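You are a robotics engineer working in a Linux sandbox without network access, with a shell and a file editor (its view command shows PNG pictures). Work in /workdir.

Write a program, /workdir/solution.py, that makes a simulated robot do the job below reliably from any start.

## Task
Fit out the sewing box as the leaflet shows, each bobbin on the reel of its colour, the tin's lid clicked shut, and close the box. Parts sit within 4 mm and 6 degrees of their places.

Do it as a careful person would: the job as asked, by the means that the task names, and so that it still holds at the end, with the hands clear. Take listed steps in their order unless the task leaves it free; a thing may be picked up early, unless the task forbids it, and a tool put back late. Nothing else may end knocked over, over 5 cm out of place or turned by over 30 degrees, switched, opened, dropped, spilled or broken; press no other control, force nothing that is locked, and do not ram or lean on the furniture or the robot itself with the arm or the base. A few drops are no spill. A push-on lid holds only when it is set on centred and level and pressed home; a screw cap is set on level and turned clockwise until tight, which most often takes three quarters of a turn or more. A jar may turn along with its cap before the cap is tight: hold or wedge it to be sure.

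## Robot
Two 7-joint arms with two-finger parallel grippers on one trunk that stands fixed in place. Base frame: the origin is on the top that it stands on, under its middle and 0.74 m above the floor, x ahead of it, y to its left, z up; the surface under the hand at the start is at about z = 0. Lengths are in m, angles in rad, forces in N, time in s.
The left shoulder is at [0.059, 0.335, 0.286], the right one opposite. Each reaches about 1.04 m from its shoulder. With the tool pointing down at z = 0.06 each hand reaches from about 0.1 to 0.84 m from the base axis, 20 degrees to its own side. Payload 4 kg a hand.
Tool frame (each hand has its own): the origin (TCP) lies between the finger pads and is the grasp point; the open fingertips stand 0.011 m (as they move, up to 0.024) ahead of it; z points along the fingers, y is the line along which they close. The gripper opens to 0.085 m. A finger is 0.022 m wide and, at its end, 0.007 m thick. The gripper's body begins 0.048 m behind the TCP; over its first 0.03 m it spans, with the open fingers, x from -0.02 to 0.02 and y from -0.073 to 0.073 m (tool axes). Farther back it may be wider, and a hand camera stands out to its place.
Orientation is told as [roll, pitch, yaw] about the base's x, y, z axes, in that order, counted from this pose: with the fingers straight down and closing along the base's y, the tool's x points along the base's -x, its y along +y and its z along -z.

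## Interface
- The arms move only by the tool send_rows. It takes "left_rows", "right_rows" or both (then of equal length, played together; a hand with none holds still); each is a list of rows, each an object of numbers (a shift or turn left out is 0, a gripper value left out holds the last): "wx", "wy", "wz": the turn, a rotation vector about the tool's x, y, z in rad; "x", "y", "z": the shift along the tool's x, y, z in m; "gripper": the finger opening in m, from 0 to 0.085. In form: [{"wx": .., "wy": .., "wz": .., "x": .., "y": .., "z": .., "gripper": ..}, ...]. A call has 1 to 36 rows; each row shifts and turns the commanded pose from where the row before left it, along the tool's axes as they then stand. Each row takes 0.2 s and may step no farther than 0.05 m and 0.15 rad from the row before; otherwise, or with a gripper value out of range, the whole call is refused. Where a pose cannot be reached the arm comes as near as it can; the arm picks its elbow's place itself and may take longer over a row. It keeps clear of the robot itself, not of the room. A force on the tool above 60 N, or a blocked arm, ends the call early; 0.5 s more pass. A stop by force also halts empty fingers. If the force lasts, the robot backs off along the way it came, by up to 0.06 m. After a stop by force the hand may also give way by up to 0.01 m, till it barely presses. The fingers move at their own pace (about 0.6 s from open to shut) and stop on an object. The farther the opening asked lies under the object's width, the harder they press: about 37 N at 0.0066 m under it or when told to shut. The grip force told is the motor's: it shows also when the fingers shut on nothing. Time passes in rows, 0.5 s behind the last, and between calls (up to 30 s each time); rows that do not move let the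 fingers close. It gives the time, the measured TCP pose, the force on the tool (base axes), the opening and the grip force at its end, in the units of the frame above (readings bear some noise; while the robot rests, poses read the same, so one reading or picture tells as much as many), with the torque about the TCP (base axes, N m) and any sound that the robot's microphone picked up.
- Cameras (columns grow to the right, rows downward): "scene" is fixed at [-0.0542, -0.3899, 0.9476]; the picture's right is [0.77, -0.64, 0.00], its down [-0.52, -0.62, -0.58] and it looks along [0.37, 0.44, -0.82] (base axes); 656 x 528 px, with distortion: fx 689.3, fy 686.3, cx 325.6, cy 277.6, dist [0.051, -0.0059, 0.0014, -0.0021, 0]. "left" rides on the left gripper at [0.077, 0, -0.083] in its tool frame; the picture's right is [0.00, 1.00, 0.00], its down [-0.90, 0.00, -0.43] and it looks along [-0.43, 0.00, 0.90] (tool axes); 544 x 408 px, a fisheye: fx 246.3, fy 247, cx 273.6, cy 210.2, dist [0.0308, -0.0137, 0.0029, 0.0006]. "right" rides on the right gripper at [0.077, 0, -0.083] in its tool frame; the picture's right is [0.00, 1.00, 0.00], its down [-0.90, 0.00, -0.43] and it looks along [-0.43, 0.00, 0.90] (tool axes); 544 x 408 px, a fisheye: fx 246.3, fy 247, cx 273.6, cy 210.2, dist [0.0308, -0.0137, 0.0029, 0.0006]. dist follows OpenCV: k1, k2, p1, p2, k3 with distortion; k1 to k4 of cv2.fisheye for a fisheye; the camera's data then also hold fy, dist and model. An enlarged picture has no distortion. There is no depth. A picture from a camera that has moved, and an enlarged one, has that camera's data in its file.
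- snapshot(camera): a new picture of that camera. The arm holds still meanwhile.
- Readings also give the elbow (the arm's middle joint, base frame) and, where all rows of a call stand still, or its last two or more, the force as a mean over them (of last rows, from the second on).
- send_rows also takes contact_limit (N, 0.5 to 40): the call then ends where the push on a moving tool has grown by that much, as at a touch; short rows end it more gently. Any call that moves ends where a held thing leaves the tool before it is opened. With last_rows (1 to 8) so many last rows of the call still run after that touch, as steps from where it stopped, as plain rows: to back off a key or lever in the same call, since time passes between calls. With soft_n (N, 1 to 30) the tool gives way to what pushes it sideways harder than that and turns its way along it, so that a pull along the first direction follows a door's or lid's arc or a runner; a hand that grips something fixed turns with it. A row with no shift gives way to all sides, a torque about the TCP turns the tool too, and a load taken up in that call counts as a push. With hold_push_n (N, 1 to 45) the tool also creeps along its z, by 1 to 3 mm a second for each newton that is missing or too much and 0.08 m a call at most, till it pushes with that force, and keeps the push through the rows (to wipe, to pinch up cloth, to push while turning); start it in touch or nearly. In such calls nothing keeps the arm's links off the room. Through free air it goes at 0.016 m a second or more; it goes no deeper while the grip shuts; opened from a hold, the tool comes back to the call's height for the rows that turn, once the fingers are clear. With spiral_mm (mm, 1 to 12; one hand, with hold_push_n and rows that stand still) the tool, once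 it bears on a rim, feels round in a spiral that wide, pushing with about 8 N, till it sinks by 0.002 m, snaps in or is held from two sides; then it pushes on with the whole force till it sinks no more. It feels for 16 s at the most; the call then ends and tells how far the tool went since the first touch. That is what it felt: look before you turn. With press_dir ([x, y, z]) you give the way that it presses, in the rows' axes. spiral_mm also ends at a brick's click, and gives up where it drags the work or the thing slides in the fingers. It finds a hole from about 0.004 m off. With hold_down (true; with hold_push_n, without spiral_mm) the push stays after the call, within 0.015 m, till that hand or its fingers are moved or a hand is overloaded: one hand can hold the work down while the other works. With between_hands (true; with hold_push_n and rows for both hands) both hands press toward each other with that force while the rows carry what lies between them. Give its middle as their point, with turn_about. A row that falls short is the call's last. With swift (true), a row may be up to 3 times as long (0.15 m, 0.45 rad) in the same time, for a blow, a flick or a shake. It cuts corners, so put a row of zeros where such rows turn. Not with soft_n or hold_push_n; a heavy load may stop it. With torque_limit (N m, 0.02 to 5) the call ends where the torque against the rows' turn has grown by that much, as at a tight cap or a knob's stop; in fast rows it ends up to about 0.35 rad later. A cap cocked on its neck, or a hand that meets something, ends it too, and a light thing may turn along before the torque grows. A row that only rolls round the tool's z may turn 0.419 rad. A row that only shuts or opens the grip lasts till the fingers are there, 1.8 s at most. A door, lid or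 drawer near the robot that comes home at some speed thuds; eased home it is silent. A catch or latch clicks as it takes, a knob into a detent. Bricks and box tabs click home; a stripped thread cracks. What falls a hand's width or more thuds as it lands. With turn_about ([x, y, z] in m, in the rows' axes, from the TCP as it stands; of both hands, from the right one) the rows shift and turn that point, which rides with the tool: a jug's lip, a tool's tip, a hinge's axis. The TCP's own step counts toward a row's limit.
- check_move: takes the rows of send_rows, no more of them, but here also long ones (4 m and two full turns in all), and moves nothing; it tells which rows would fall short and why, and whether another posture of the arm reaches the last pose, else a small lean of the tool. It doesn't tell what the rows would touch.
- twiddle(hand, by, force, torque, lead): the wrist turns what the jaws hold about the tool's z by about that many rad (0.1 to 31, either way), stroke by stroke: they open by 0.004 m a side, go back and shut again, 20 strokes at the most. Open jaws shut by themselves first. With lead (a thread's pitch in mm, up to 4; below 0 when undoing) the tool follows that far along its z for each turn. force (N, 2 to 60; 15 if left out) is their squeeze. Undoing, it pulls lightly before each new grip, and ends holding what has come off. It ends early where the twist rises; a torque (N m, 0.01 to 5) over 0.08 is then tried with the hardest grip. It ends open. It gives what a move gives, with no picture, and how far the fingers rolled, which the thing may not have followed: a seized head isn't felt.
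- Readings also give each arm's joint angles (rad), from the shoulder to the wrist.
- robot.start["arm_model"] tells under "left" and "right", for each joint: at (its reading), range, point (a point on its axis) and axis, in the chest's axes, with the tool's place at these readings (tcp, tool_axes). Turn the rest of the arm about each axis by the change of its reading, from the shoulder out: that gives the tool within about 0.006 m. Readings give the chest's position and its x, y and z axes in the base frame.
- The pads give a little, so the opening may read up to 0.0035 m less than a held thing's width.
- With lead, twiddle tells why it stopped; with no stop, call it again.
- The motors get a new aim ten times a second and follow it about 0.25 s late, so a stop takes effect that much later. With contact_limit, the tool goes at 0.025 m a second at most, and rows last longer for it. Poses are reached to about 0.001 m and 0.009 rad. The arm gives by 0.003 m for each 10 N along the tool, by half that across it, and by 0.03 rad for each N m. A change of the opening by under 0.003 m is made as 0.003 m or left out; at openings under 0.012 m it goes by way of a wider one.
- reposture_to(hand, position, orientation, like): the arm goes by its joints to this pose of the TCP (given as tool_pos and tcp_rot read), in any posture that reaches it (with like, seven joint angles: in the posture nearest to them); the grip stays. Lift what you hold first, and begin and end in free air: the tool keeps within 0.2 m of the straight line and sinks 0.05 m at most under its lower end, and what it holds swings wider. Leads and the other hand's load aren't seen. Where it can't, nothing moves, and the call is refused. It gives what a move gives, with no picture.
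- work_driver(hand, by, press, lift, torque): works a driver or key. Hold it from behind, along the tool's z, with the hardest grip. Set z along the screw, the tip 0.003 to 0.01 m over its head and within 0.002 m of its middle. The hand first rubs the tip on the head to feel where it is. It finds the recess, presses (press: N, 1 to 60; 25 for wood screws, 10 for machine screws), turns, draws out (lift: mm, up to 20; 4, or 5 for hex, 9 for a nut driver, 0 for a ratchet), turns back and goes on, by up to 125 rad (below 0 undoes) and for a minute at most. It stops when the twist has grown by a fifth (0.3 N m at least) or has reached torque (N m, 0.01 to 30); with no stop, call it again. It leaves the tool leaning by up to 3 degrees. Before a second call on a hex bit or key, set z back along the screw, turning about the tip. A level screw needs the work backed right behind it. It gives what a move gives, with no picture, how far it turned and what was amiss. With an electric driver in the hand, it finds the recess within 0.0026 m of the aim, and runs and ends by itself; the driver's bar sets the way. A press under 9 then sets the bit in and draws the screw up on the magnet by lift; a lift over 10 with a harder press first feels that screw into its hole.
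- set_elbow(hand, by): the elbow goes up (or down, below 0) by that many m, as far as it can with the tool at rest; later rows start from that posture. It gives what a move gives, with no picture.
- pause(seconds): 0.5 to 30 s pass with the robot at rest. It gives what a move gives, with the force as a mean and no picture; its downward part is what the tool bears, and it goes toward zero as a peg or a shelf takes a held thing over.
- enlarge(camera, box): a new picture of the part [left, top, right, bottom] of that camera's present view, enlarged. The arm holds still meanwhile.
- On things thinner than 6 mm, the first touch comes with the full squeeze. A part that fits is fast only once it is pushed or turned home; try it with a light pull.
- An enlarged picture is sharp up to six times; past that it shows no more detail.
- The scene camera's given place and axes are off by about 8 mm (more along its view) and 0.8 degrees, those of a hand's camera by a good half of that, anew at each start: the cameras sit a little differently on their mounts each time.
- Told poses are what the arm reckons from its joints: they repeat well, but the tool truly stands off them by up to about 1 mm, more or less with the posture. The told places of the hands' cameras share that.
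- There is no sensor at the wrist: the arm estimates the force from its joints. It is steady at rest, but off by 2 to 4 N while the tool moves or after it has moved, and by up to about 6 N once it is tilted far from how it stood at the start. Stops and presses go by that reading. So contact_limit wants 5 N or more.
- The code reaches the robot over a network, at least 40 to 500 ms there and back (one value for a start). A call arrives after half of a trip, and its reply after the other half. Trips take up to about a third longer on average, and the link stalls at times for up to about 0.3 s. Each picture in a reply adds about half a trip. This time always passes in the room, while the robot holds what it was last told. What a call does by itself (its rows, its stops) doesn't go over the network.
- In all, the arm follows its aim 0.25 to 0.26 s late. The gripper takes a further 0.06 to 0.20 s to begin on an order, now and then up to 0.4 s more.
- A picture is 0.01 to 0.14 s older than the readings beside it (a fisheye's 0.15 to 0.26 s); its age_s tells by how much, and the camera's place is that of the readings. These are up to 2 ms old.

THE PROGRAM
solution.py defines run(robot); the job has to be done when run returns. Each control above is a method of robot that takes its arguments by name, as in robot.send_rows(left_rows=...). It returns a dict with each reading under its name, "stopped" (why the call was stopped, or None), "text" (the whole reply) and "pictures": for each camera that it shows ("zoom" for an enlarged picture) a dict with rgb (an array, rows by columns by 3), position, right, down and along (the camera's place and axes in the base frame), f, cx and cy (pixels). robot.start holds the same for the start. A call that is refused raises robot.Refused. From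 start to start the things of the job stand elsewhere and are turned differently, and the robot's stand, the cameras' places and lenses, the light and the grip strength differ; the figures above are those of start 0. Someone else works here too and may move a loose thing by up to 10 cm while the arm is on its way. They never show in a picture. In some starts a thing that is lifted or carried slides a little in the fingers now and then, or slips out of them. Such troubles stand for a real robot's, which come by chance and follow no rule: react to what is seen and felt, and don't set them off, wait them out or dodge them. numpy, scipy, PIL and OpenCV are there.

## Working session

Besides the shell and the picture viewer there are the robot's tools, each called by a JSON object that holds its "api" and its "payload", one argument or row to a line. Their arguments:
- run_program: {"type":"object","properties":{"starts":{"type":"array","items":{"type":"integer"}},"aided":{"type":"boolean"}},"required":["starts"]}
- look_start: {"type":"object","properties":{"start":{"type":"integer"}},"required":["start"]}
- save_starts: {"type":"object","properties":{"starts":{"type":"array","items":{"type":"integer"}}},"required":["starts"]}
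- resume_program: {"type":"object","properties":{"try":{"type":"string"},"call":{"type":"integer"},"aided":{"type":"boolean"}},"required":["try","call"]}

Start 0 reads:
time: 0.0
left_tool_pos: [0.51, 0.1888, 0.2521]
left_tcp_rot: [0.0, -0.002, 0.0]
left_ft_force: [0.0, 0.0, 0.0]
left_wrist_torque: [0.0, 0.0, 0.0]
left_gripper_width: 0.0851
left_grip_force: 0.0
left_joint angles: [-0.159, 0.539, -0.749, 1.468, 0.374, 1.279, 2.515]
left_elbow: [0.2681, 0.3709, 0.6491]
right_tool_pos: [0.5067, -0.1943, 0.2524]
right_tcp_rot: [0.0, 0.0, 0.002]
right_ft_force: [0.0, 0.0, 0.0]
right_wrist_torque: [0.0, 0.0, 0.0]
right_gripper_width: 0.0851
right_grip_force: 0.1
right_joint angles: [-0.236, 0.565, -0.871, 1.48, 0.44, 1.3, 2.468]
right_elbow: [0.2739, -0.389, 0.6439]
chest position: [-0.0001, -0.0001, 0.2858]
chest axes: [[1.0, 0.0, 0.0], [0.0, 1.0, 0.0], [0.0, 0.0, 1.0]]
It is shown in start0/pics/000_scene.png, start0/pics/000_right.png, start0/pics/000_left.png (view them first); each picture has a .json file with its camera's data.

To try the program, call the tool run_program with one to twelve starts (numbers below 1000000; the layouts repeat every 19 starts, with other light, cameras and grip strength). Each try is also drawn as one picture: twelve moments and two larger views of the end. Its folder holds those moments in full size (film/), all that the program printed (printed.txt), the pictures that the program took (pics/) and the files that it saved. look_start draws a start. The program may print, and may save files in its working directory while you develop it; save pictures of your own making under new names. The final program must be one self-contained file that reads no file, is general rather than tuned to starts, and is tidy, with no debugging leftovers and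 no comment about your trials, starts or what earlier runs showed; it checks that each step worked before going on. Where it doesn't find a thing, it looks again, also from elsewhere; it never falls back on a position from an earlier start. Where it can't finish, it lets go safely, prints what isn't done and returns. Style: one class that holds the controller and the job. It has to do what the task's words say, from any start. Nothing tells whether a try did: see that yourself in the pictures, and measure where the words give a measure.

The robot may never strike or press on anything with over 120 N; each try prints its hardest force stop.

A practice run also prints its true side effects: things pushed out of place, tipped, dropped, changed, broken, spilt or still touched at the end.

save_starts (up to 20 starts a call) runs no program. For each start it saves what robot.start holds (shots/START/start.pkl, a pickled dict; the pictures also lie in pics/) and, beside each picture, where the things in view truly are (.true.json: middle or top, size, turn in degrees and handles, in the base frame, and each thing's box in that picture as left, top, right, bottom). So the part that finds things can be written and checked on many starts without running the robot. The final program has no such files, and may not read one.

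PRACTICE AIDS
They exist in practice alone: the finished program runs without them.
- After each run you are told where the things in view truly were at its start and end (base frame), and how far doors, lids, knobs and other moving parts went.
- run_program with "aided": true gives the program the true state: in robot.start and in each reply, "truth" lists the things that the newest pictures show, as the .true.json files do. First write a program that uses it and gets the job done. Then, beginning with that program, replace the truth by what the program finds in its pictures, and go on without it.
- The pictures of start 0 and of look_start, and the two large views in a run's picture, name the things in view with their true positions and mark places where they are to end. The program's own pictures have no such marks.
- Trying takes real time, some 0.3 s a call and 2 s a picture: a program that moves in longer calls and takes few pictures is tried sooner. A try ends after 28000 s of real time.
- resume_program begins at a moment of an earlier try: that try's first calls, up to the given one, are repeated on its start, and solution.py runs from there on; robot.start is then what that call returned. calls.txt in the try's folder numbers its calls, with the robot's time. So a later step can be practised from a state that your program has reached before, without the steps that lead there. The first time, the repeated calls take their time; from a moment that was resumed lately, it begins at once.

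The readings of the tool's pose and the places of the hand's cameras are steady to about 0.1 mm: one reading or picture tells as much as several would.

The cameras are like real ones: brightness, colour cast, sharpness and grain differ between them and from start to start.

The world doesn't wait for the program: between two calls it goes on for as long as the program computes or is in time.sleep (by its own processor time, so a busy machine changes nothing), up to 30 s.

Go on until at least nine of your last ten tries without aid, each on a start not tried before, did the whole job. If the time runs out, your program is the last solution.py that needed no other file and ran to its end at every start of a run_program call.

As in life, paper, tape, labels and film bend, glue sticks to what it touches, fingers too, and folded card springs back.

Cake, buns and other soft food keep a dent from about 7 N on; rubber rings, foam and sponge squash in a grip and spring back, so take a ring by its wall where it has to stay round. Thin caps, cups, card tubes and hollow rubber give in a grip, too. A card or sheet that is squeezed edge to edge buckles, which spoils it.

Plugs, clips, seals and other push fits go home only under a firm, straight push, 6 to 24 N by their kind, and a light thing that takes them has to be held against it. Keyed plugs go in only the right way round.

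```bash
cd /workdir; ls -laR . | head -50; nproc; free -g; python3 -c "import numpy, scipy, cv2, PIL; print(numpy.__version__, scipy.__version__, cv2.__version__, PIL.__version__)"; python3 --version
```

```text
.:
total 16
drwxr-xr-x  4 agent agent 4096 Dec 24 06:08 .
drwxr-xr-x 22 root  root  4096 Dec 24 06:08 ..
drwxr-xr-x  2 agent agent 4096 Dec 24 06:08 pics
drwxr-xr-x  3 agent agent 4096 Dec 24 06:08 start0

./pics:
total 8
drwxr-xr-x 2 agent agent 4096 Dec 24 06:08 .
drwxr-xr-x 4 agent agent 4096 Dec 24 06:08 ..

./start0:
total 12
drwxr-xr-x 3 agent agent 4096 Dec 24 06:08 .
drwxr-xr-x 4 agent agent 4096 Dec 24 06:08 ..
drwxr-xr-x 2 agent agent 4096 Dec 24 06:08 pics

./start0/pics:
total 1256
drwxr-xr-x 2 agent agent   4096 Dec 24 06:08 .
drwxr-xr-x 3 agent agent   4096 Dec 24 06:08 ..
-rw-r--r-- 1 agent agent    272 Jan  1  1970 000_left.json
-rw-r--r-- 1 agent agent 350625 Jan  1  1970 000_left.png
-rw-r--r-- 1 agent agent    272 Jan  1  1970 000_right.json
-rw-r--r-- 1 agent agent 340874 Jan  1  1970 000_right.png
-rw-r--r-- 1 agent agent    276 Jan  1  1970 000_scene.json
-rw-r--r-- 1 agent agent 565319 Jan  1  1970 000_scene.png
2
               total        used        free      shared  buff/cache   available
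Mem:               3           0           3           0           0           3
Swap:              0           0           0
2.3.5 1.16.1 4.12.0 12.3.0
Python 3.13.15
```

View /workdir/start0/pics/000_scene.png

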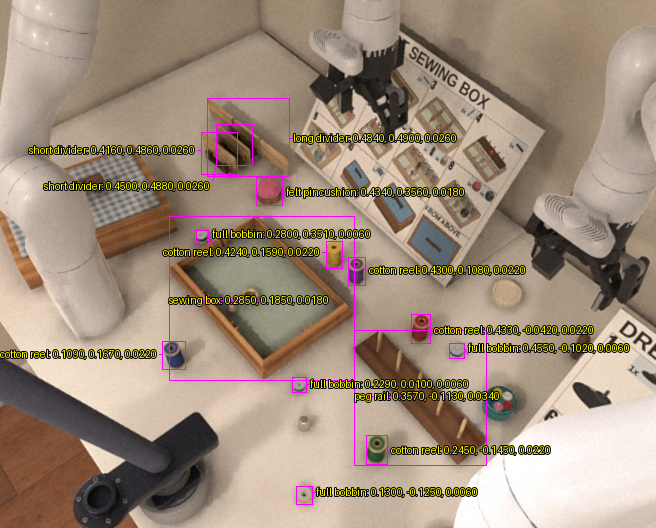

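View /workdir/start0/pics/000_right.png

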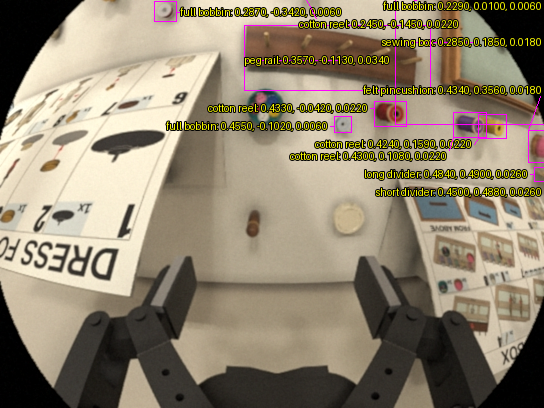

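View /workdir/start0/pics/000_left.png

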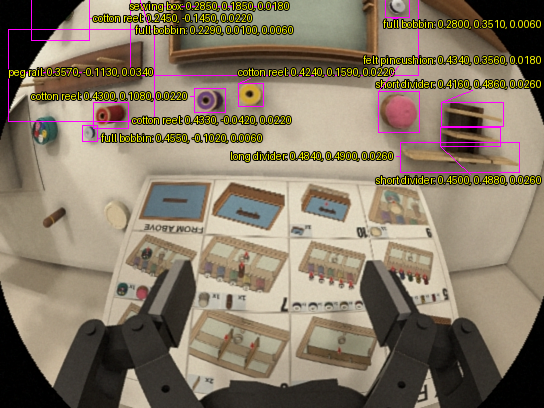

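```bash
cd /workdir; cat start0/pics/*.json
```

```text
{"position": [0.4329, 0.1889, 0.3343], "right": [-0.0018, 1.0, -0.0003], "down": [0.9023, 0.0017, 0.4311], "along": [0.4311, 0.0005, -0.9023], "f": 246.3, "cx": 273.6, "cy": 210.2, "fy": 247.0, "dist": [0.0308, -0.0137, 0.0029, 0.0006], "model": "fisheye", "age_s": 0.171}{"position": [0.4302, -0.1937, 0.3337], "right": [-0.0027, 1.0, 0.0003], "down": [0.9032, 0.0023, 0.4293], "along": [0.4293, 0.0015, -0.9032], "f": 246.3, "cx": 273.6, "cy": 210.2, "fy": 247.0, "dist": [0.0308, -0.0137, 0.0029, 0.0006], "model": "fisheye", "age_s": 0.215}{"position": [-0.0542, -0.3899, 0.9476], "right": [0.7653, -0.6436, 0.0], "down": [-0.5248, -0.624, -0.579], "along": [0.3727, 0.4432, -0.8153], "f": 689.3, "cx": 325.6, "cy": 277.6, "fy": 686.3, "dist": [0.051, -0.0059, 0.0014, -0.0021, 0], "model": "radial", "age_s": 0.088}
```

{"api": "save_starts", "payload": {
  "starts": [0,1,2,3,4,5,6,7,8,9,10,11,12,13,14,15,16,17,18]
}}

```text
shots/0: start.pkl, pics/000_scene.true.json, pics/000_right.true.json, pics/000_left.true.json
shots/1: start.pkl, pics/000_scene.true.json, pics/000_right.true.json, pics/000_left.true.json
shots/2: start.pkl, pics/000_scene.true.json, pics/000_right.true.json, pics/000_left.true.json
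shots/3: start.pkl, pics/000_scene.true.json, pics/000_right.true.json, pics/000_left.true.json
shots/4: start.pkl, pics/000_scene.true.json, pics/000_right.true.json, pics/000_left.true.json
shots/5: start.pkl, pics/000_scene.true.json, pics/000_right.true.json, pics/000_left.true.json
shots/6: start.pkl, pics/000_scene.true.json, pics/000_right.true.json, pics/000_left.true.json
shots/7: start.pkl, pics/000_scene.true.json, pics/000_right.true.json, pics/000_left.true.json
shots/8: start.pkl, pics/000_scene.true.json, pics/000_right.true.json, pics/000_left.true.json
shots/9: start.pkl, pics/000_scene.true.json, pics/000_right.true.json, pics/000_left.true.json
shots/10: start.pkl, pics/000_scene.true.json, pics/000_right.true.json, pics/000_left.true.json
shots/11: start.pkl, pics/000_scene.true.json, pics/000_right.true.json, pics/000_left.true.json
shots/12: start.pkl, pics/000_scene.true.json, pics/000_right.true.json, pics/000_left.true.json
shots/13: start.pkl, pics/000_scene.true.json, pics/000_right.true.json, pics/000_left.true.json
shots/14: start.pkl, pics/000_scene.true.json, pics/000_right.true.json, pics/000_left.true.json
shots/15: start.pkl, pics/000_scene.true.json, pics/000_right.true.json, pics/000_left.true.json
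shots/16: start.pkl, pics/000_scene.true.json, pics/000_right.true.json, pics/000_left.true.json
shots/17: start.pkl, pics/000_scene.true.json, pics/000_right.true.json, pics/000_left.true.json
shots/18: start.pkl, pics/000_scene.true.json, pics/000_right.true.json, pics/000_left.true.json
```

```bash
cd /workdir; ls -R shots/0; cat shots/0/pics/000_scene.true.json; python3 -c "
import pickle
d=pickle.load(open('shots/0/start.pkl','rb'))
for k,v in d.items():
    if k=='pictures':
        for c,p in v.items(): print(c,{a:(b if a!='rgb' else b.shape) for a,b in p.items()})
    else: print(k,v)
"
```

```text
shots/0:
pics
start.pkl

shots/0/pics:
000_left.json
000_left.png
000_left.true.json
000_right.json
000_right.png
000_right.true.json
000_scene.json
000_scene.png
000_scene.true.json
{"time_s": 0.0, "things": [{"name": "sewing box", "centre": [0.285, 0.185, 0.018], "size": [0.262, 0.182, 0.036], "yaw": -90.0, "tilt": 0, "foot_top_z": [0.0, 0.036], "box": [169, 216, 354, 380]}, {"name": "long divider", "centre": [0.484, 0.49, 0.026], "size": [0.239, 0.005, 0.04], "yaw": -87.0, "tilt": 0, "foot_top_z": [0.006, 0.046], "box": [207, 98, 289, 176]}, {"name": "short divider", "centre": [0.45, 0.488, 0.026], "size": [0.098, 0.005, 0.04], "yaw": -87.0, "tilt": 0, "foot_top_z": [0.006, 0.046], "box": [216, 124, 252, 165]}, {"name": "short divider", "centre": [0.416, 0.486, 0.026], "size": [0.098, 0.005, 0.04], "yaw": -87.0, "tilt": 0, "foot_top_z": [0.006, 0.046], "box": [201, 132, 237, 174]}, {"name": "peg rail", "centre": [0.357, -0.113, 0.034], "size": [0.237, 0.056, 0.068], "yaw": -92.0, "tilt": 0, "foot_top_z": [0.0, 0.068], "box": [354, 330, 486, 465]}, {"name": "cotton reel", "centre": [0.433, -0.042, 0.022], "size": [0.026, 0.026, 0.044], "yaw": 144.0, "tilt": 0, "foot_top_z":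 [0.0, 0.044], "box": [411, 314, 430, 343]}, {"name": "full bobbin", "centre": [0.287, -0.342, 0.006], "size": [0.02, 0.02, 0.012], "yaw": -38.0, "tilt": 0, "foot_top_z": [0.0, 0.012]}, {"name": "cotton reel", "centre": [0.424, 0.159, 0.022], "size": [0.026, 0.026, 0.044], "yaw": -18.0, "tilt": 0, "foot_top_z": [0.0, 0.044], "box": [326, 241, 342, 268]}, {"name": "full bobbin", "centre": [0.13, -0.125, 0.006], "size": [0.02, 0.02, 0.012], "yaw": -11.0, "tilt": 0, "foot_top_z": [0.0, 0.012], "box": [296, 486, 312, 504]}, {"name": "cotton reel", "centre": [0.245, -0.145, 0.022], "size": [0.026, 0.026, 0.044], "yaw": -136.0, "tilt": 0, "foot_top_z": [0.0, 0.044], "box": [366, 435, 387, 464]}, {"name": "full bobbin", "centre": [0.229, 0.01, 0.006], "size": [0.02, 0.02, 0.012], "yaw": 89.0, "tilt": 0, "foot_top_z": [0.0, 0.012], "box": [292, 377, 306, 392]}, {"name": "cotton reel", "centre": [0.109, 0.167, 0.022], "size": [0.026, 0.026, 0.044], "yaw": -173.0, "tilt": 0, "foot_top_z": [0.0, 0.044], "box": [162, 341, 185, 369]}, {"name": "full bobbin", "centre": [0.455, -0.102, 0.006], "size": [0.02, 0.02, 0.012], "yaw": 33.0, "tilt": 0, "foot_top_z": [0.0, 0.012], "box": [449, 343, 464, 358]}, {"name": "cotton reel", "centre": [0.43, 0.108, 0.022], "size": [0.026, 0.026, 0.044], "yaw": 127.0, "tilt": 0, "foot_top_z": [0.0, 0.044], "box": [348, 257, 365, 285]}, {"name": "full bobbin", "centre": [0.28, 0.351, 0.006], "size": [0.02, 0.02, 0.012], "yaw": -77.0, "tilt": 0, "foot_top_z": [0.0, 0.012], "box": [196, 230, 208, 243]}, {"name": "felt pincushion", "centre": [0.434, 0.356, 0.018], "size": [0.048, 0.048, 0.037], "yaw": -89.0, "tilt": 0, "foot_top_z": [0.0, 0.037], "box": [256, 177, 282, 205]}]}stopped None
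text time: 0.0
left_tool_pos: [0.51, 0.1888, 0.2521]
left_tcp_rot: [0.0, -0.002, 0.0]
left_ft_force: [0.0, 0.0, 0.0]
left_wrist_torque: [0.0, 0.0, 0.0]
left_gripper_width: 0.0851
left_grip_force: 0.0
left_joint angles: [-0.159, 0.539, -0.749, 1.468, 0.374, 1.279, 2.515]
left_elbow: [0.2681, 0.3709, 0.6491]
right_tool_pos: [0.5067, -0.1943, 0.2524]
right_tcp_rot: [0.0, 0.0, 0.002]
right_ft_force: [0.0, 0.0, 0.0]
right_wrist_torque: [0.0, 0.0, 0.0]
right_gripper_width: 0.0851
right_grip_force: 0.1
right_joint angles: [-0.236, 0.565, -0.871, 1.48, 0.44, 1.3, 2.468]
right_elbow: [0.2739, -0.389, 0.6439]
chest position: [-0.0001, -0.0001, 0.2858]
chest axes: [[1.0, 0.0, 0.0], [0.0, 1.0, 0.0], [0.0, 0.0, 1.0]]
time 0.0
left_tool_pos [0.51, 0.1888, 0.2521]
left_tcp_rot [0.0, -0.002, 0.0]
left_ft_force [0.0, 0.0, 0.0]
left_wrist_torque [0.0, 0.0, 0.0]
left_gripper_width 0.0851
left_grip_force 0.0
left_joint angles [-0.159, 0.539, -0.749, 1.468, 0.374, 1.279, 2.515]
left_elbow [0.2681, 0.3709, 0.6491]
right_tool_pos [0.5067, -0.1943, 0.2524]
right_tcp_rot [0.0, 0.0, 0.002]
right_ft_force [0.0, 0.0, 0.0]
right_wrist_torque [0.0, 0.0, 0.0]
right_gripper_width 0.0851
right_grip_force 0.1
right_joint angles [-0.236, 0.565, -0.871, 1.48, 0.44, 1.3, 2.468]
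right_elbow [0.2739, -0.389, 0.6439]
chest position [-0.0001, -0.0001, 0.2858]
chest axes [[1.0, 0.0, 0.0], [0.0, 1.0, 0.0], [0.0, 0.0, 1.0]]
scene {'position': array([-0.0542, -0.3899,  0.9476]), 'right': array([ 0.7653, -0.6436,  0.    ]), 'down': array([-0.5248, -0.624 , -0.579 ]), 'along': array([ 0.3727,  0.4432, -0.8153]), 'f': 689.3, 'cx': 325.6, 'cy': 277.6, 'fy': 686.3, 'dist': array([ 0.051 , -0.0059,  0.0014, -0.0021,  0.    ]), 'model': 'radial', 'age_s': 0.088, 'rgb': (528, 656, 3)}
right {'position': array([ 0.4302, -0.1937,  0.3337]), 'right': array([-2.7e-03,  1.0e+00,  3.0e-04]), 'down': array([0.9032, 0.0023, 0.4293]), 'along': array([ 0.4293,  0.0015, -0.9032]), 'f': 246.3, 'cx': 273.6, 'cy': 210.2, 'fy': 247.0, 'dist': array([ 0.0308, -0.0137,  0.0029,  0.0006]), 'model': 'fisheye', 'age_s': 0.215, 'rgb': (408, 544, 3)}
left {'position': array([0.4329, 0.1889, 0.3343]), 'right': array([-1.8e-03,  1.0e+00, -3.0e-04]), 'down': array([0.9023, 0.0017, 0.4311]), 'along': array([ 4.311e-01,  5.000e-04, -9.023e-01]), 'f': 246.3, 'cx': 273.6, 'cy': 210.2, 'fy': 247.0, 'dist': array([ 0.0308, -0.0137,  0.0029,  0.0006]), 'model': 'fisheye', 'age_s': 0.171, 'rgb': (408, 544, 3)}
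arm_model {'left': {'at': [-0.15952, 0.53913, -0.74927, 1.46782, 0.37367, 1.2795, 2.51572], 'range': [[-3.05433, 3.05433], [-2.19911, 2.19911], [-3.05433, 3.05433], [0.03491, 2.53073], [-3.05433, 3.05433], [-2.04204, 2.04204], [-3.05433, 3.05433]], 'point': [[0.06, 0.33, -0.1283], [0.0591, 0.3353, 0.0], [0.1648, 0.3588, 0.1806], [0.2685, 0.3707, 0.3633], [0.4275, 0.2486, 0.306], [0.5096, 0.189, 0.2757], [0.5097, 0.1887, 0.1083]], 'axis': [[0.0, 0.0, -1.0], [-0.1589, 0.9873, 0.0], [0.5069, 0.0816, 0.8581], [0.4607, 0.8158, -0.3497], [0.7768, -0.5612, -0.2858], [0.5856, 0.8106, 0.0002], [0.0013, -0.0006, -1.0]], 'slides': [False, False, False, False, False, False, False], 'tcp': [0.5099, 0.1886, -0.0338], 'tool_axes': [[-1.0, -0.0002, -0.0013], [-0.0002, 1.0, -0.0006], [0.0013, -0.0006, -1.0]]}, 'right': {'at': [-0.23544, 0.56636, -0.87022, 1.47934, 0.43895, 1.3001, 2.46755], 'range': [[-3.05433, 3.05433], [-2.19911, 2.19911], [-3.05433, 3.05433], [0.03491, 2.53073], [-3.05433, 3.05433], [-2.04204, 2.04204], [-3.05433, 3.05433]], 'point': [[0.06, -0.33, -0.1283], [0.0587, -0.3352, 0.0], [0.167, -0.3678, 0.1776], [0.2737, -0.3891, 0.3577], [0.4274, -0.2586, 0.3046], [0.507, -0.1947, 0.2763], [0.5068, -0.1945, 0.1088]], 'axis': [[0.0, 0.0, 1.0], [0.2333, 0.9724, 0.0], [-0.5217, 0.1252, -0.8439], [-0.4769, 0.7774, 0.4101], [-0.752, -0.6024, 0.2674], [-0.6251, 0.7806, 0.0006], [0.0004, -0.0004, 1.0]], 'slides': [False, False, False, False, False, False, False], 'tcp': [0.5067, -0.1944, -0.0332], 'tool_axes': [[-1.0, -0.0012, 0.0004], [-0.0012, 1.0, 0.0004], [-0.0004, 0.0004, -1.0]]}}
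```

```bash
cd /workdir; python3 -c "
from PIL import Image
import numpy as np
for g in range(4):
    ims=[Image.open(f'shots/{i}/pics/000_scene.png') for i in range(g*6,min(g*6+6,19))]
    W=Image.new('RGB',(656*3,528*2))
    for k,im in enumerate(ims): W.paste(im,((k%3)*656,(k//3)*528))
    W.save(f'/tmp/m{g}.png')
"
```

```text
(no output)
```

View /tmp/m0.png

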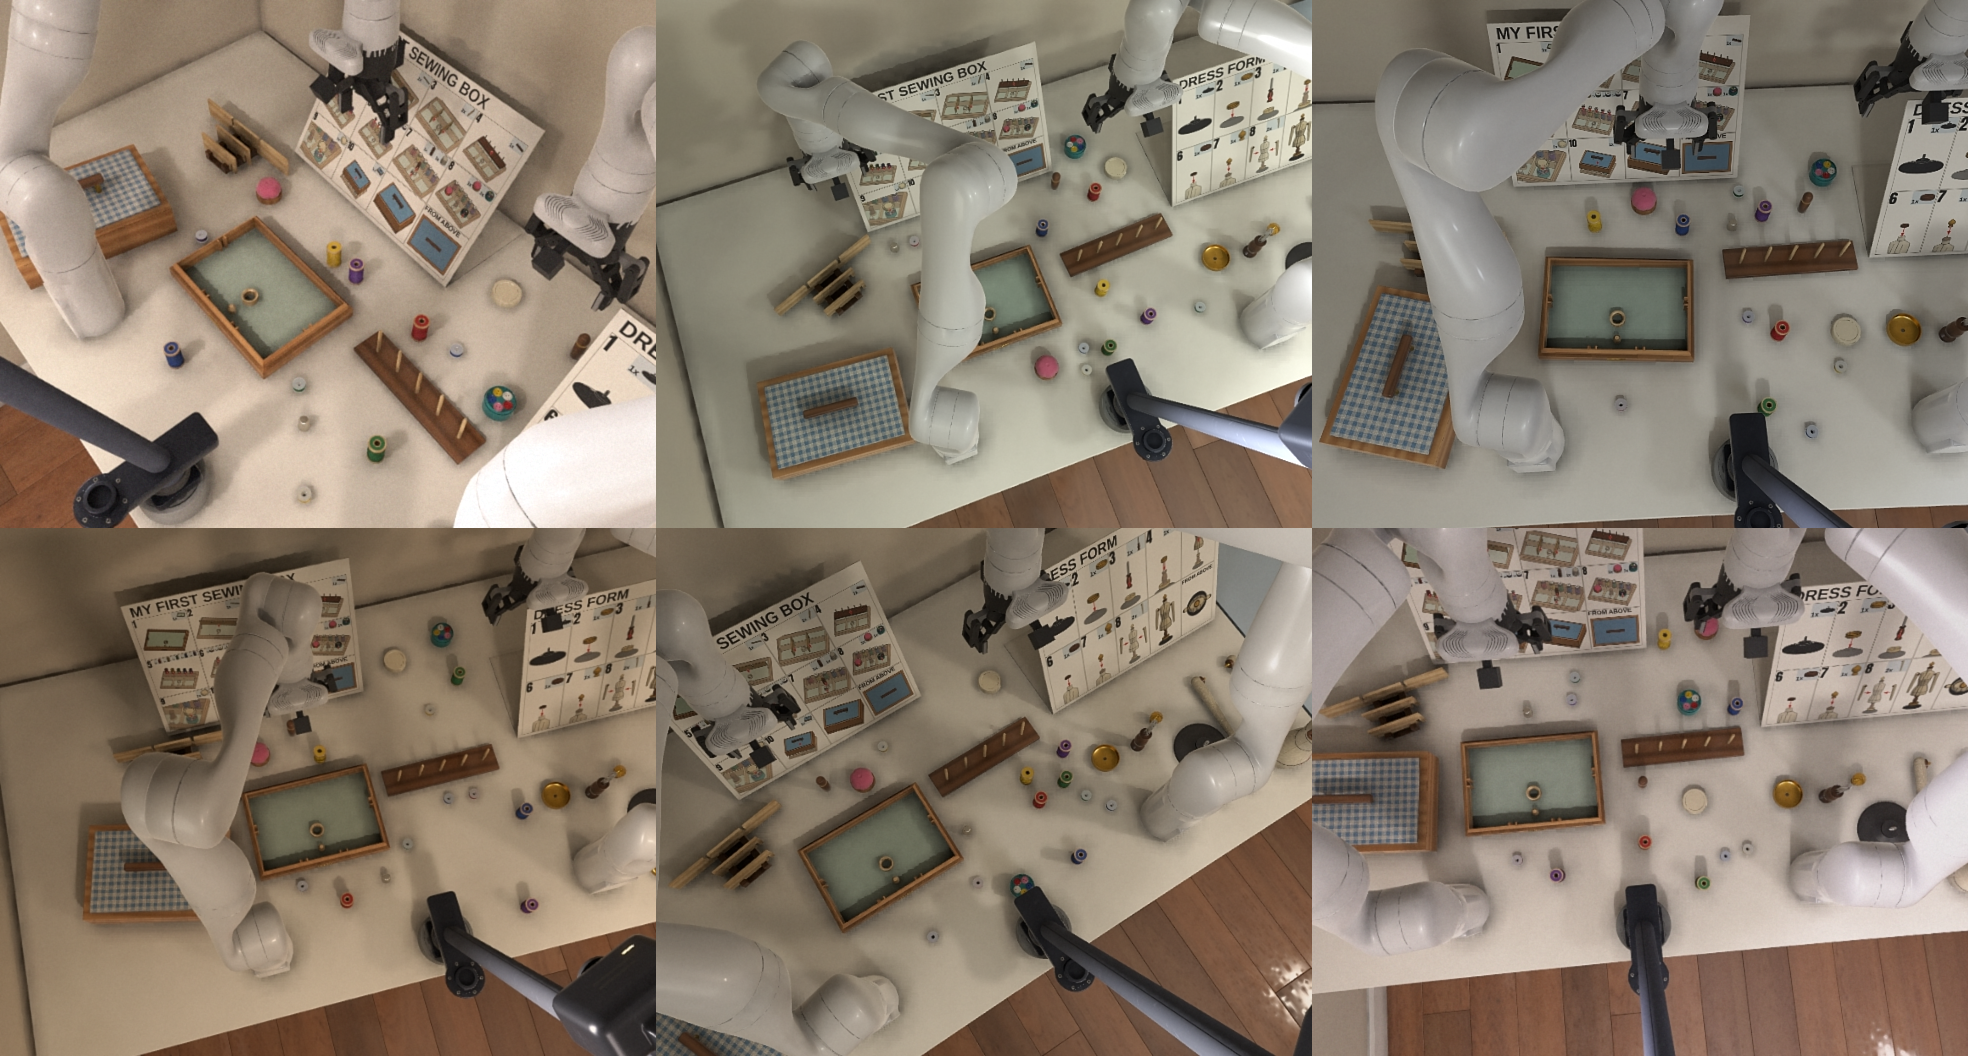

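View /tmp/m1.png

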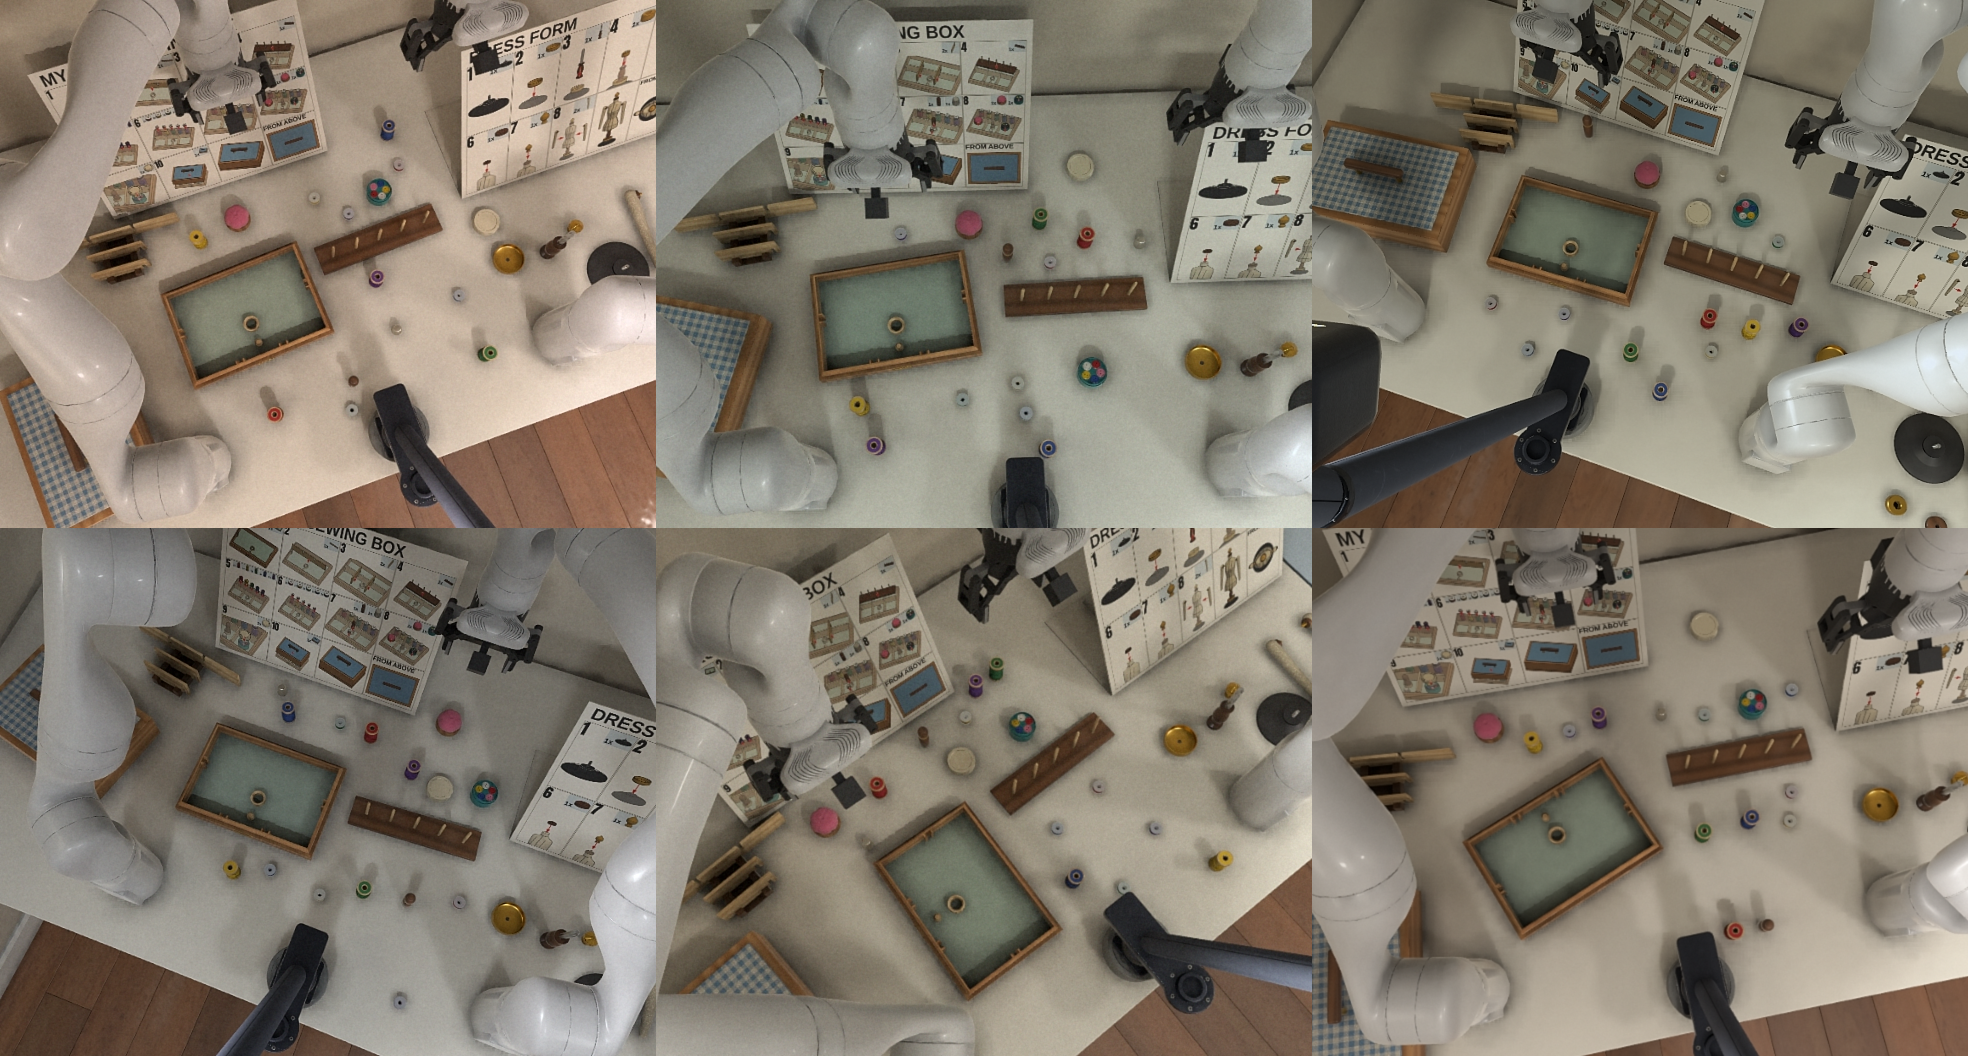

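View /tmp/m2.png

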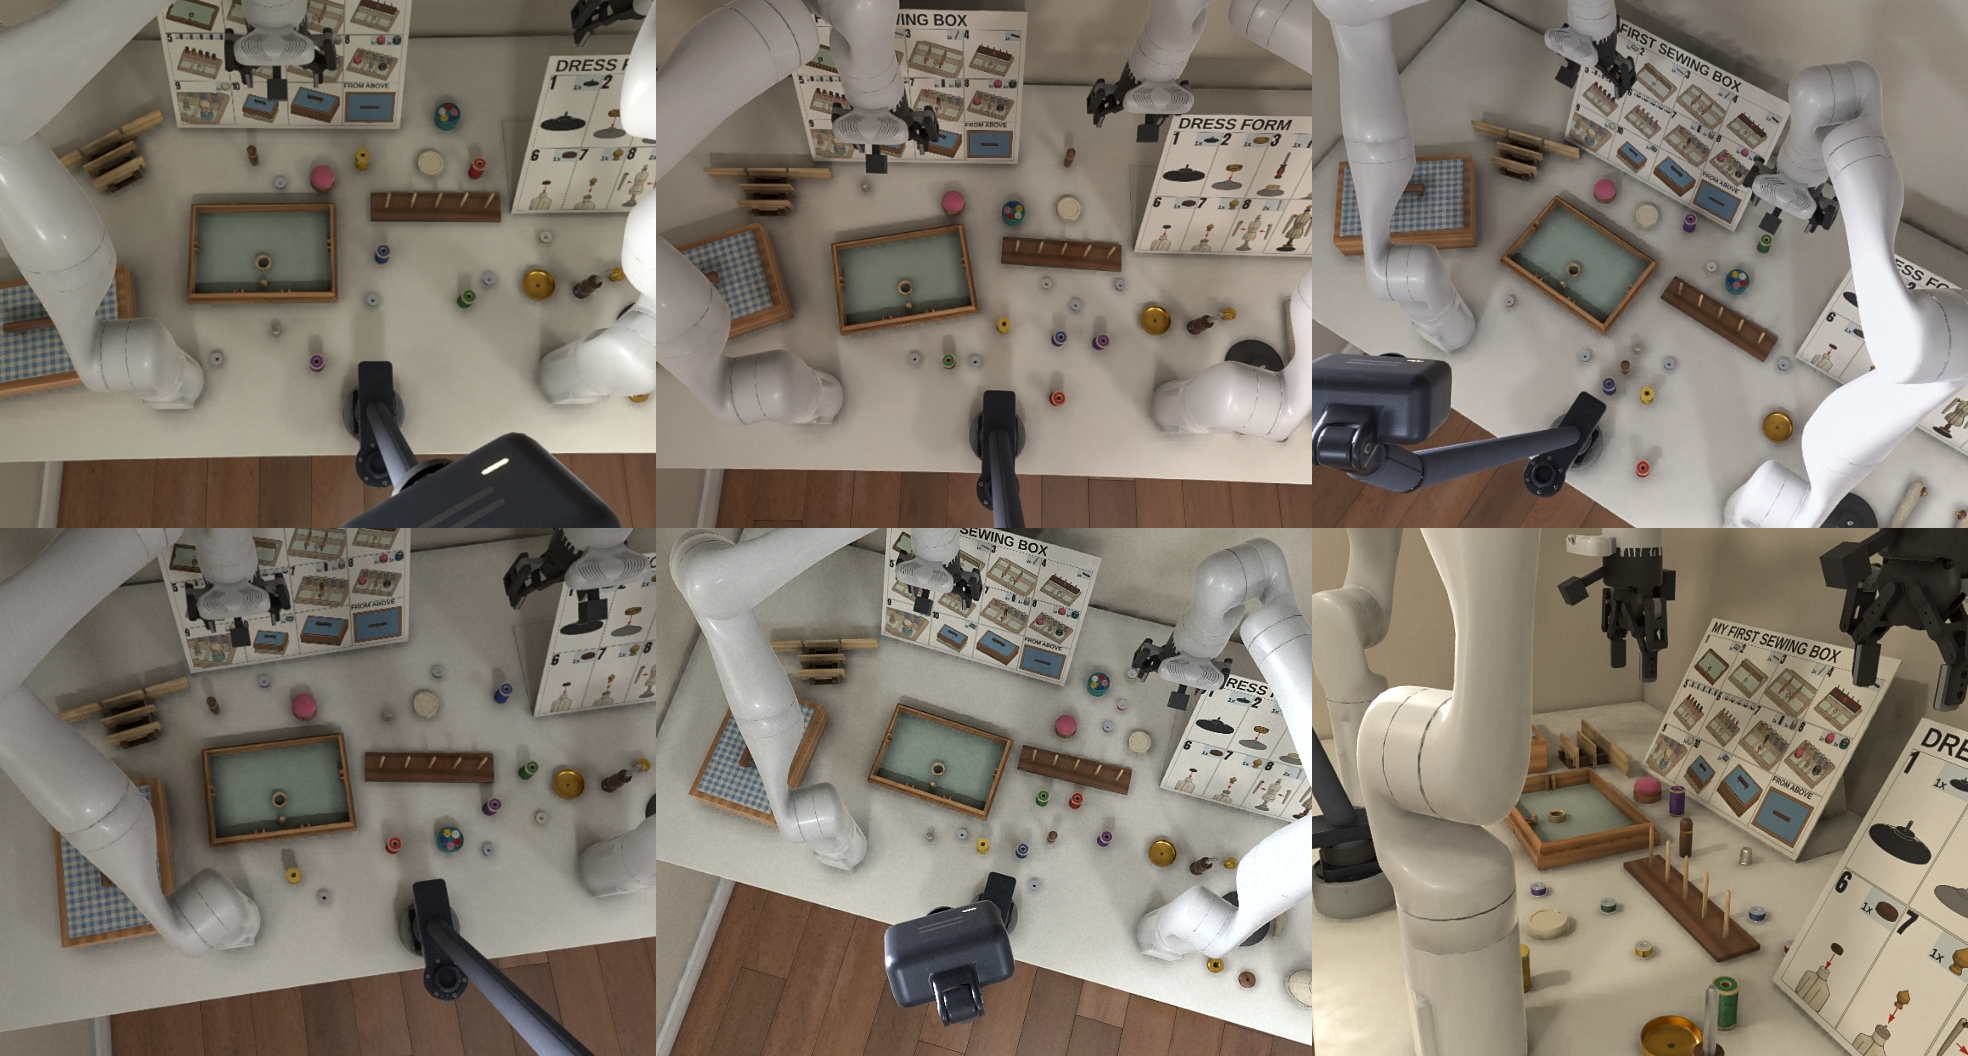

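```bash
cd /workdir; python3 -c "
import json,pickle
for i in range(19):
    seen={}
    for c in ['scene','left','right']:
        for t in json.load(open(f'shots/{i}/pics/000_{c}.true.json'))['things']:
            seen[(t['name'],tuple(t['centre']))]=t
    d=pickle.load(open(f'shots/{i}/start.pkl','rb'))
    print(i, d['left_tool_pos'],d['right_tool_pos'],d['chest position'], d['pictures']['scene']['position'], d['pictures']['scene']['rgb'].shape, d['pictures']['left']['rgb'].shape,d['pictures']['left']['f'],d['pictures']['left']['model'])
    print('   ',' | '.join(f\"{k[0].split()[-1] if 'divider' not in k[0] else k[0][:5]} {k[1][0]:.3f},{k[1][1]:.3f}\"+(f\" y{t['yaw']:.0f}\" if t['size'][0]>0.06 else '') for k,t in sorted(seen.items())))
"; cat shots/*/pics/*.true.json | grep -o '"name": "[^"]*"' | sort | uniq -c
```

```text
0 [0.51, 0.1888, 0.2521] [0.5067, -0.1943, 0.2524] [-0.0001, -0.0001, 0.2858] [-0.0542 -0.3899  0.9476] (528, 656, 3) (408, 544, 3) 246.3 fisheye
    reel 0.109,0.167 | reel 0.245,-0.145 | reel 0.424,0.159 | reel 0.430,0.108 | reel 0.433,-0.042 | pincushion 0.434,0.356 | bobbin 0.130,-0.125 | bobbin 0.229,0.010 | bobbin 0.280,0.351 | bobbin 0.287,-0.342 | bobbin 0.455,-0.102 | long  0.484,0.490 y-87 | rail 0.357,-0.113 y-92 | box 0.285,0.185 y-90 | short 0.416,0.486 y-87 | short 0.450,0.488 y-87
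1 [0.5356, 0.374, 0.2588] [0.443, -0.1232, 0.3188] [0.0, -0.0003, 0.2858] [-0.0963  0.3252  1.4339] (528, 656, 3) (408, 544, 3) 246.3 fisheye
    reel 0.117,-0.014 | reel 0.149,-0.114 | reel 0.236,-0.050 | reel 0.401,0.017 | reel 0.440,-0.118 | pincushion 0.124,0.115 | bobbin 0.093,0.042 | bobbin 0.134,-0.224 | bobbin 0.136,0.030 | bobbin 0.470,0.277 | bobbin 0.486,0.161 | long  0.456,0.473 y-67 | rail 0.319,-0.120 y-87 | box 0.285,0.185 y-90 | short 0.394,0.447 y-67 | short 0.425,0.460 y-67
2 [0.4472, 0.108, 0.2604] [0.4882, -0.2396, 0.2799] [0.0001, 0.0001, 0.2858] [-0.1034  0.1734  1.1352] (528, 656, 3) (408, 544, 3) 246.3 fisheye
    reel 0.095,-0.047 | reel 0.223,-0.085 | reel 0.430,0.066 | reel 0.445,0.225 | reel 0.451,-0.083 | pincushion 0.488,0.133 | bobbin 0.055,-0.119 | bobbin 0.113,0.190 | bobbin 0.160,-0.182 | bobbin 0.255,-0.037 | bobbin 0.502,-0.045 | long  0.437,0.501 y-98 | rail 0.361,-0.123 y-88 | box 0.280,0.189 y-94 | short 0.369,0.511 y-98 | short 0.403,0.506 y-98
3 [0.4226, 0.1827, 0.2898] [0.4885, -0.2369, 0.2975] [-0.0001, 0.0, 0.2857] [-0.0827  0.2464  1.4307] (528, 656, 3) (408, 544, 3) 246.3 fisheye
    reel 0.019,-0.174 | reel 0.113,0.163 | reel 0.201,-0.224 | reel 0.418,0.141 | reel 0.515,-0.182 | pincushion 0.452,0.263 | bobbin 0.165,0.239 | bobbin 0.196,0.017 | bobbin 0.263,-0.142 | bobbin 0.266,-0.090 | bobbin 0.461,-0.107 | long  0.507,0.425 y-91 | rail 0.330,-0.091 y-90 | box 0.285,0.185 y-90 | short 0.439,0.426 y-91 | short 0.473,0.425 y-91
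4 [0.4896, 0.2367, 0.2617] [0.4255, -0.1756, 0.302] [-0.0, 0.0, 0.2857] [0.0314 0.1214 1.1219] (528, 656, 3) (408, 544, 3) 246.3 fisheye
    reel 0.080,-0.136 | reel 0.214,-0.135 | reel 0.223,-0.200 | reel 0.270,-0.140 | reel 0.278,-0.235 | pincushion 0.438,0.141 | bobbin 0.100,0.180 | bobbin 0.132,-0.253 | bobbin 0.141,0.055 | bobbin 0.175,-0.222 | bobbin 0.480,0.072 | long  0.455,0.418 y-79 | rail 0.354,-0.094 y-89 | box 0.285,0.185 y-90 | short 0.389,0.405 y-79 | short 0.422,0.412 y-79
5 [0.429, 0.1652, 0.3175] [0.4297, -0.1619, 0.3409] [0.0002, 0.0002, 0.2859] [0.0794 0.02   1.1112] (528, 656, 3) (408, 544, 3) 246.3 fisheye
    reel 0.065,-0.117 | reel 0.104,0.151 | reel 0.151,-0.017 | reel 0.399,-0.216 | reel 0.546,-0.093 | pincushion 0.570,-0.180 | bobbin 0.112,-0.167 | bobbin 0.122,-0.211 | bobbin 0.140,0.226 | bobbin 0.445,0.099 | bobbin 0.490,0.090 | long  0.482,0.449 y-74 | rail 0.331,-0.108 y-89 | box 0.285,0.185 y-90 | short 0.417,0.430 y-74 | short 0.450,0.439 y-74
6 [0.5353, 0.0945, 0.27] [0.4926, -0.2297, 0.3029] [-0.0001, -0.0002, 0.2856] [0.0688 0.1041 1.1179] (528, 656, 3) (408, 544, 3) 246.3 fisheye
    reel 0.072,-0.193 | reel 0.095,0.189 | reel 0.262,-0.058 | reel 0.438,0.223 | reel 0.527,-0.179 | pincushion 0.459,0.145 | bobbin 0.059,0.062 | bobbin 0.186,-0.190 | bobbin 0.399,-0.054 | bobbin 0.450,-0.004 | bobbin 0.459,-0.177 | long  0.496,0.365 y-92 | rail 0.335,-0.090 y-88 | box 0.280,0.181 y-87 | short 0.428,0.368 y-92 | short 0.462,0.367 y-92
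7 [0.4264, 0.1725, 0.2726] [0.4743, -0.2651, 0.2912] [-0.0001, 0.0001, 0.2859] [0.0098 0.0524 1.1   ] (528, 656, 3) (408, 544, 3) 246.3 fisheye
    reel 0.090,-0.040 | reel 0.102,0.223 | reel 0.164,0.250 | reel 0.437,-0.126 | reel 0.474,-0.051 | pincushion 0.472,0.072 | bobbin 0.147,-0.011 | bobbin 0.171,0.089 | bobbin 0.194,0.000 | bobbin 0.399,-0.065 | bobbin 0.461,0.190 | long  0.496,0.454 y-81 | rail 0.338,-0.103 y-88 | box 0.315,0.198 y-82 | short 0.429,0.443 y-81 | short 0.463,0.449 y-81
8 [0.4425, 0.1256, 0.2827] [0.3715, -0.2717, 0.3397] [-0.0001, 0.0, 0.2858] [-0.1084 -0.1493  1.0919] (528, 656, 3) (408, 544, 3) 246.3 fisheye
    reel 0.074,-0.142 | reel 0.120,-0.074 | reel 0.219,-0.181 | reel 0.224,-0.254 | reel 0.254,-0.330 | pincushion 0.453,0.009 | bobbin 0.071,0.094 | bobbin 0.127,0.185 | bobbin 0.150,0.058 | bobbin 0.169,-0.202 | bobbin 0.402,-0.258 | long  0.486,0.324 y-79 | rail 0.325,-0.193 y-90 | box 0.286,0.090 y-88 | short 0.419,0.312 y-79 | short 0.453,0.318 y-79
9 [0.4644, 0.4219, 0.3103] [0.5354, -0.0924, 0.2494] [-0.0, -0.0, 0.2858] [-0.0347 -0.0533  1.0578] (528, 656, 3) (408, 544, 3) 246.3 fisheye
    reel 0.125,0.174 | reel 0.174,-0.052 | reel 0.417,-0.060 | reel 0.444,0.198 | reel 0.460,0.036 | pincushion 0.539,-0.094 | bobbin 0.022,-0.171 | bobbin 0.141,0.017 | bobbin 0.151,0.115 | bobbin 0.216,-0.214 | bobbin 0.465,0.100 | long  0.493,0.427 y-101 | rail 0.318,-0.099 y-86 | box 0.285,0.185 y-90 | short 0.426,0.440 y-101 | short 0.460,0.434 y-101
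10 [0.3936, 0.2382, 0.3451] [0.4521, -0.0822, 0.3437] [0.0, -0.0002, 0.2858] [0.0505 0.2854 1.0798] (528, 656, 3) (408, 544, 3) 246.3 fisheye
    reel 0.022,-0.199 | reel 0.142,0.007 | reel 0.457,0.168 | reel 0.511,-0.076 | reel 0.516,-0.126 | pincushion 0.464,0.270 | bobbin 0.083,-0.050 | bobbin 0.126,-0.159 | bobbin 0.225,-0.029 | bobbin 0.240,-0.132 | bobbin 0.479,-0.030 | long  0.497,0.438 y-84 | rail 0.322,-0.099 y-88 | box 0.224,0.161 y179 | short 0.429,0.431 y-84 | short 0.463,0.435 y-84
11 [0.5356, 0.0936, 0.2579] [0.3748, -0.2653, 0.321] [-0.0, -0.0001, 0.2857] [0.0561 0.0848 1.047 ] (528, 656, 3) (408, 544, 3) 246.3 fisheye
    reel 0.068,-0.068 | reel 0.228,-0.056 | reel 0.235,-0.134 | reel 0.431,0.185 | reel 0.452,0.071 | pincushion 0.475,0.254 | bobbin 0.222,-0.200 | bobbin 0.269,-0.215 | bobbin 0.429,-0.105 | bobbin 0.444,-0.260 | bobbin 0.444,0.123 | long  0.448,0.433 y-95 | rail 0.345,-0.145 y-90 | box 0.253,0.166 y112 | short 0.380,0.440 y-95 | short 0.414,0.436 y-95
12 [0.4397, 0.132, 0.3209] [0.4995, -0.335, 0.3213] [0.0004, -0.0, 0.2859] [-0.0813  0.0793  1.1495] (528, 656, 3) (408, 544, 3) 246.3 fisheye
    reel 0.084,0.092 | reel 0.193,-0.168 | reel 0.276,-0.026 | reel 0.440,-0.205 | reel 0.460,0.005 | pincushion 0.428,0.078 | bobbin 0.096,0.262 | bobbin 0.196,-0.007 | bobbin 0.231,-0.214 | bobbin 0.309,-0.321 | bobbin 0.421,0.156 | long  0.493,0.479 y-60 | rail 0.372,-0.128 y-91 | box 0.285,0.185 y-90 | short 0.435,0.445 y-60 | short 0.464,0.462 y-60
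13 [0.4243, 0.1774, 0.2934] [0.5067, -0.1961, 0.2461] [0.0, 0.0001, 0.2858] [0.0144 0.0341 1.0662] (528, 656, 3) (408, 544, 3) 246.3 fisheye
    reel 0.067,-0.109 | reel 0.129,0.091 | reel 0.173,-0.191 | reel 0.177,-0.113 | reel 0.199,-0.009 | pincushion 0.450,0.096 | bobbin 0.131,0.043 | bobbin 0.134,0.157 | bobbin 0.246,-0.147 | bobbin 0.287,-0.092 | bobbin 0.288,-0.235 | long  0.496,0.463 y-88 | rail 0.350,-0.122 y-93 | box 0.289,0.184 y-79 | short 0.428,0.461 y-88 | short 0.462,0.462 y-88
14 [0.5203, 0.2741, 0.2961] [0.4418, -0.1272, 0.3347] [0.0001, 0.0, 0.2859] [-0.1318 -0.2009  1.3683] (528, 656, 3) (408, 544, 3) 246.3 fisheye
    reel 0.023,-0.129 | reel 0.118,0.003 | reel 0.140,-0.066 | reel 0.489,0.045 | reel 0.529,-0.106 | pincushion 0.464,0.235 | bobbin 0.145,0.075 | bobbin 0.160,0.263 | bobbin 0.217,-0.069 | bobbin 0.330,-0.254 | bobbin 0.433,-0.039 | long  0.473,0.439 y-75 | rail 0.349,-0.103 y-92 | box 0.300,0.189 y-94 | short 0.407,0.421 y-75 | short 0.440,0.430 y-75
15 [0.4896, 0.2374, 0.2539] [0.4192, -0.1904, 0.3427] [0.0, 0.0001, 0.286] [-0.018   0.1887  1.1383] (528, 656, 3) (408, 544, 3) 246.3 fisheye
    reel 0.120,0.217 | reel 0.150,0.036 | reel 0.195,-0.150 | reel 0.253,-0.229 | reel 0.406,-0.213 | pincushion 0.434,0.157 | bobbin 0.077,0.169 | bobbin 0.120,-0.133 | bobbin 0.165,-0.237 | bobbin 0.470,-0.103 | bobbin 0.496,0.225 | long  0.485,0.481 y-80 | rail 0.288,-0.055 y-99 | box 0.281,0.225 y-91 | short 0.418,0.469 y-80 | short 0.451,0.475 y-80
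16 [0.4896, 0.2356, 0.3154] [0.4208, -0.1851, 0.3529] [0.0001, -0.0, 0.2857] [-0.1457 -0.0147  1.444 ] (528, 656, 3) (408, 544, 3) 246.3 fisheye
    reel 0.132,0.057 | reel 0.145,-0.023 | reel 0.214,-0.179 | reel 0.263,-0.035 | reel 0.276,-0.103 | pincushion 0.435,-0.044 | bobbin 0.085,-0.065 | bobbin 0.147,0.104 | bobbin 0.459,-0.131 | bobbin 0.516,-0.150 | bobbin 0.593,-0.154 | long  0.468,0.510 y-72 | rail 0.348,-0.085 y-88 | box 0.287,0.190 y-93 | short 0.403,0.489 y-72 | short 0.436,0.499 y-72
17 [0.3759, 0.0007, 0.2554] [0.4394, -0.3982, 0.312] [0.0, 0.0002, 0.286] [-0.0199 -0.8121  0.4578] (528, 656, 3) (408, 544, 3) 246.3 fisheye
    reel 0.062,-0.180 | reel 0.105,0.163 | reel 0.123,-0.256 | reel 0.282,-0.391 | reel 0.477,0.046 | pincushion 0.464,0.123 | bobbin 0.201,-0.089 | bobbin 0.262,-0.261 | bobbin 0.264,-0.163 | bobbin 0.411,-0.331 | bobbin 0.415,-0.257 | long  0.477,0.336 y-93 | rail 0.353,-0.194 y-90 | box 0.313,0.092 y-92 | short 0.409,0.340 y-93 | short 0.443,0.338 y-93
18 [0.4419, 0.1253, 0.2466] [0.4743, -0.2656, 0.3092] [-0.0001, -0.0001, 0.2859] [ 0.0538 -0.0843  1.0729] (528, 656, 3) (408, 544, 3) 246.3 fisheye
    reel 0.161,-0.032 | reel 0.203,-0.162 | reel 0.251,-0.002 | reel 0.278,-0.233 | reel 0.431,0.059 | pincushion 0.447,0.231 | bobbin 0.030,-0.089 | bobbin 0.077,0.071 | bobbin 0.207,-0.067 | bobbin 0.413,-0.224 | bobbin 0.611,-0.130 | long  0.442,0.455 y-88 | rail 0.352,-0.069 y-92 | box 0.271,0.202 y-89 | short 0.374,0.453 y-88 | short 0.408,0.454 y-88
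    285 "name": "cotton reel"
     57 "name": "felt pincushion"
    285 "name": "full bobbin"
     57 "name": "long divider"
     57 "name": "peg rail"
     57 "name": "sewing box"
    114 "name": "short divider"
```

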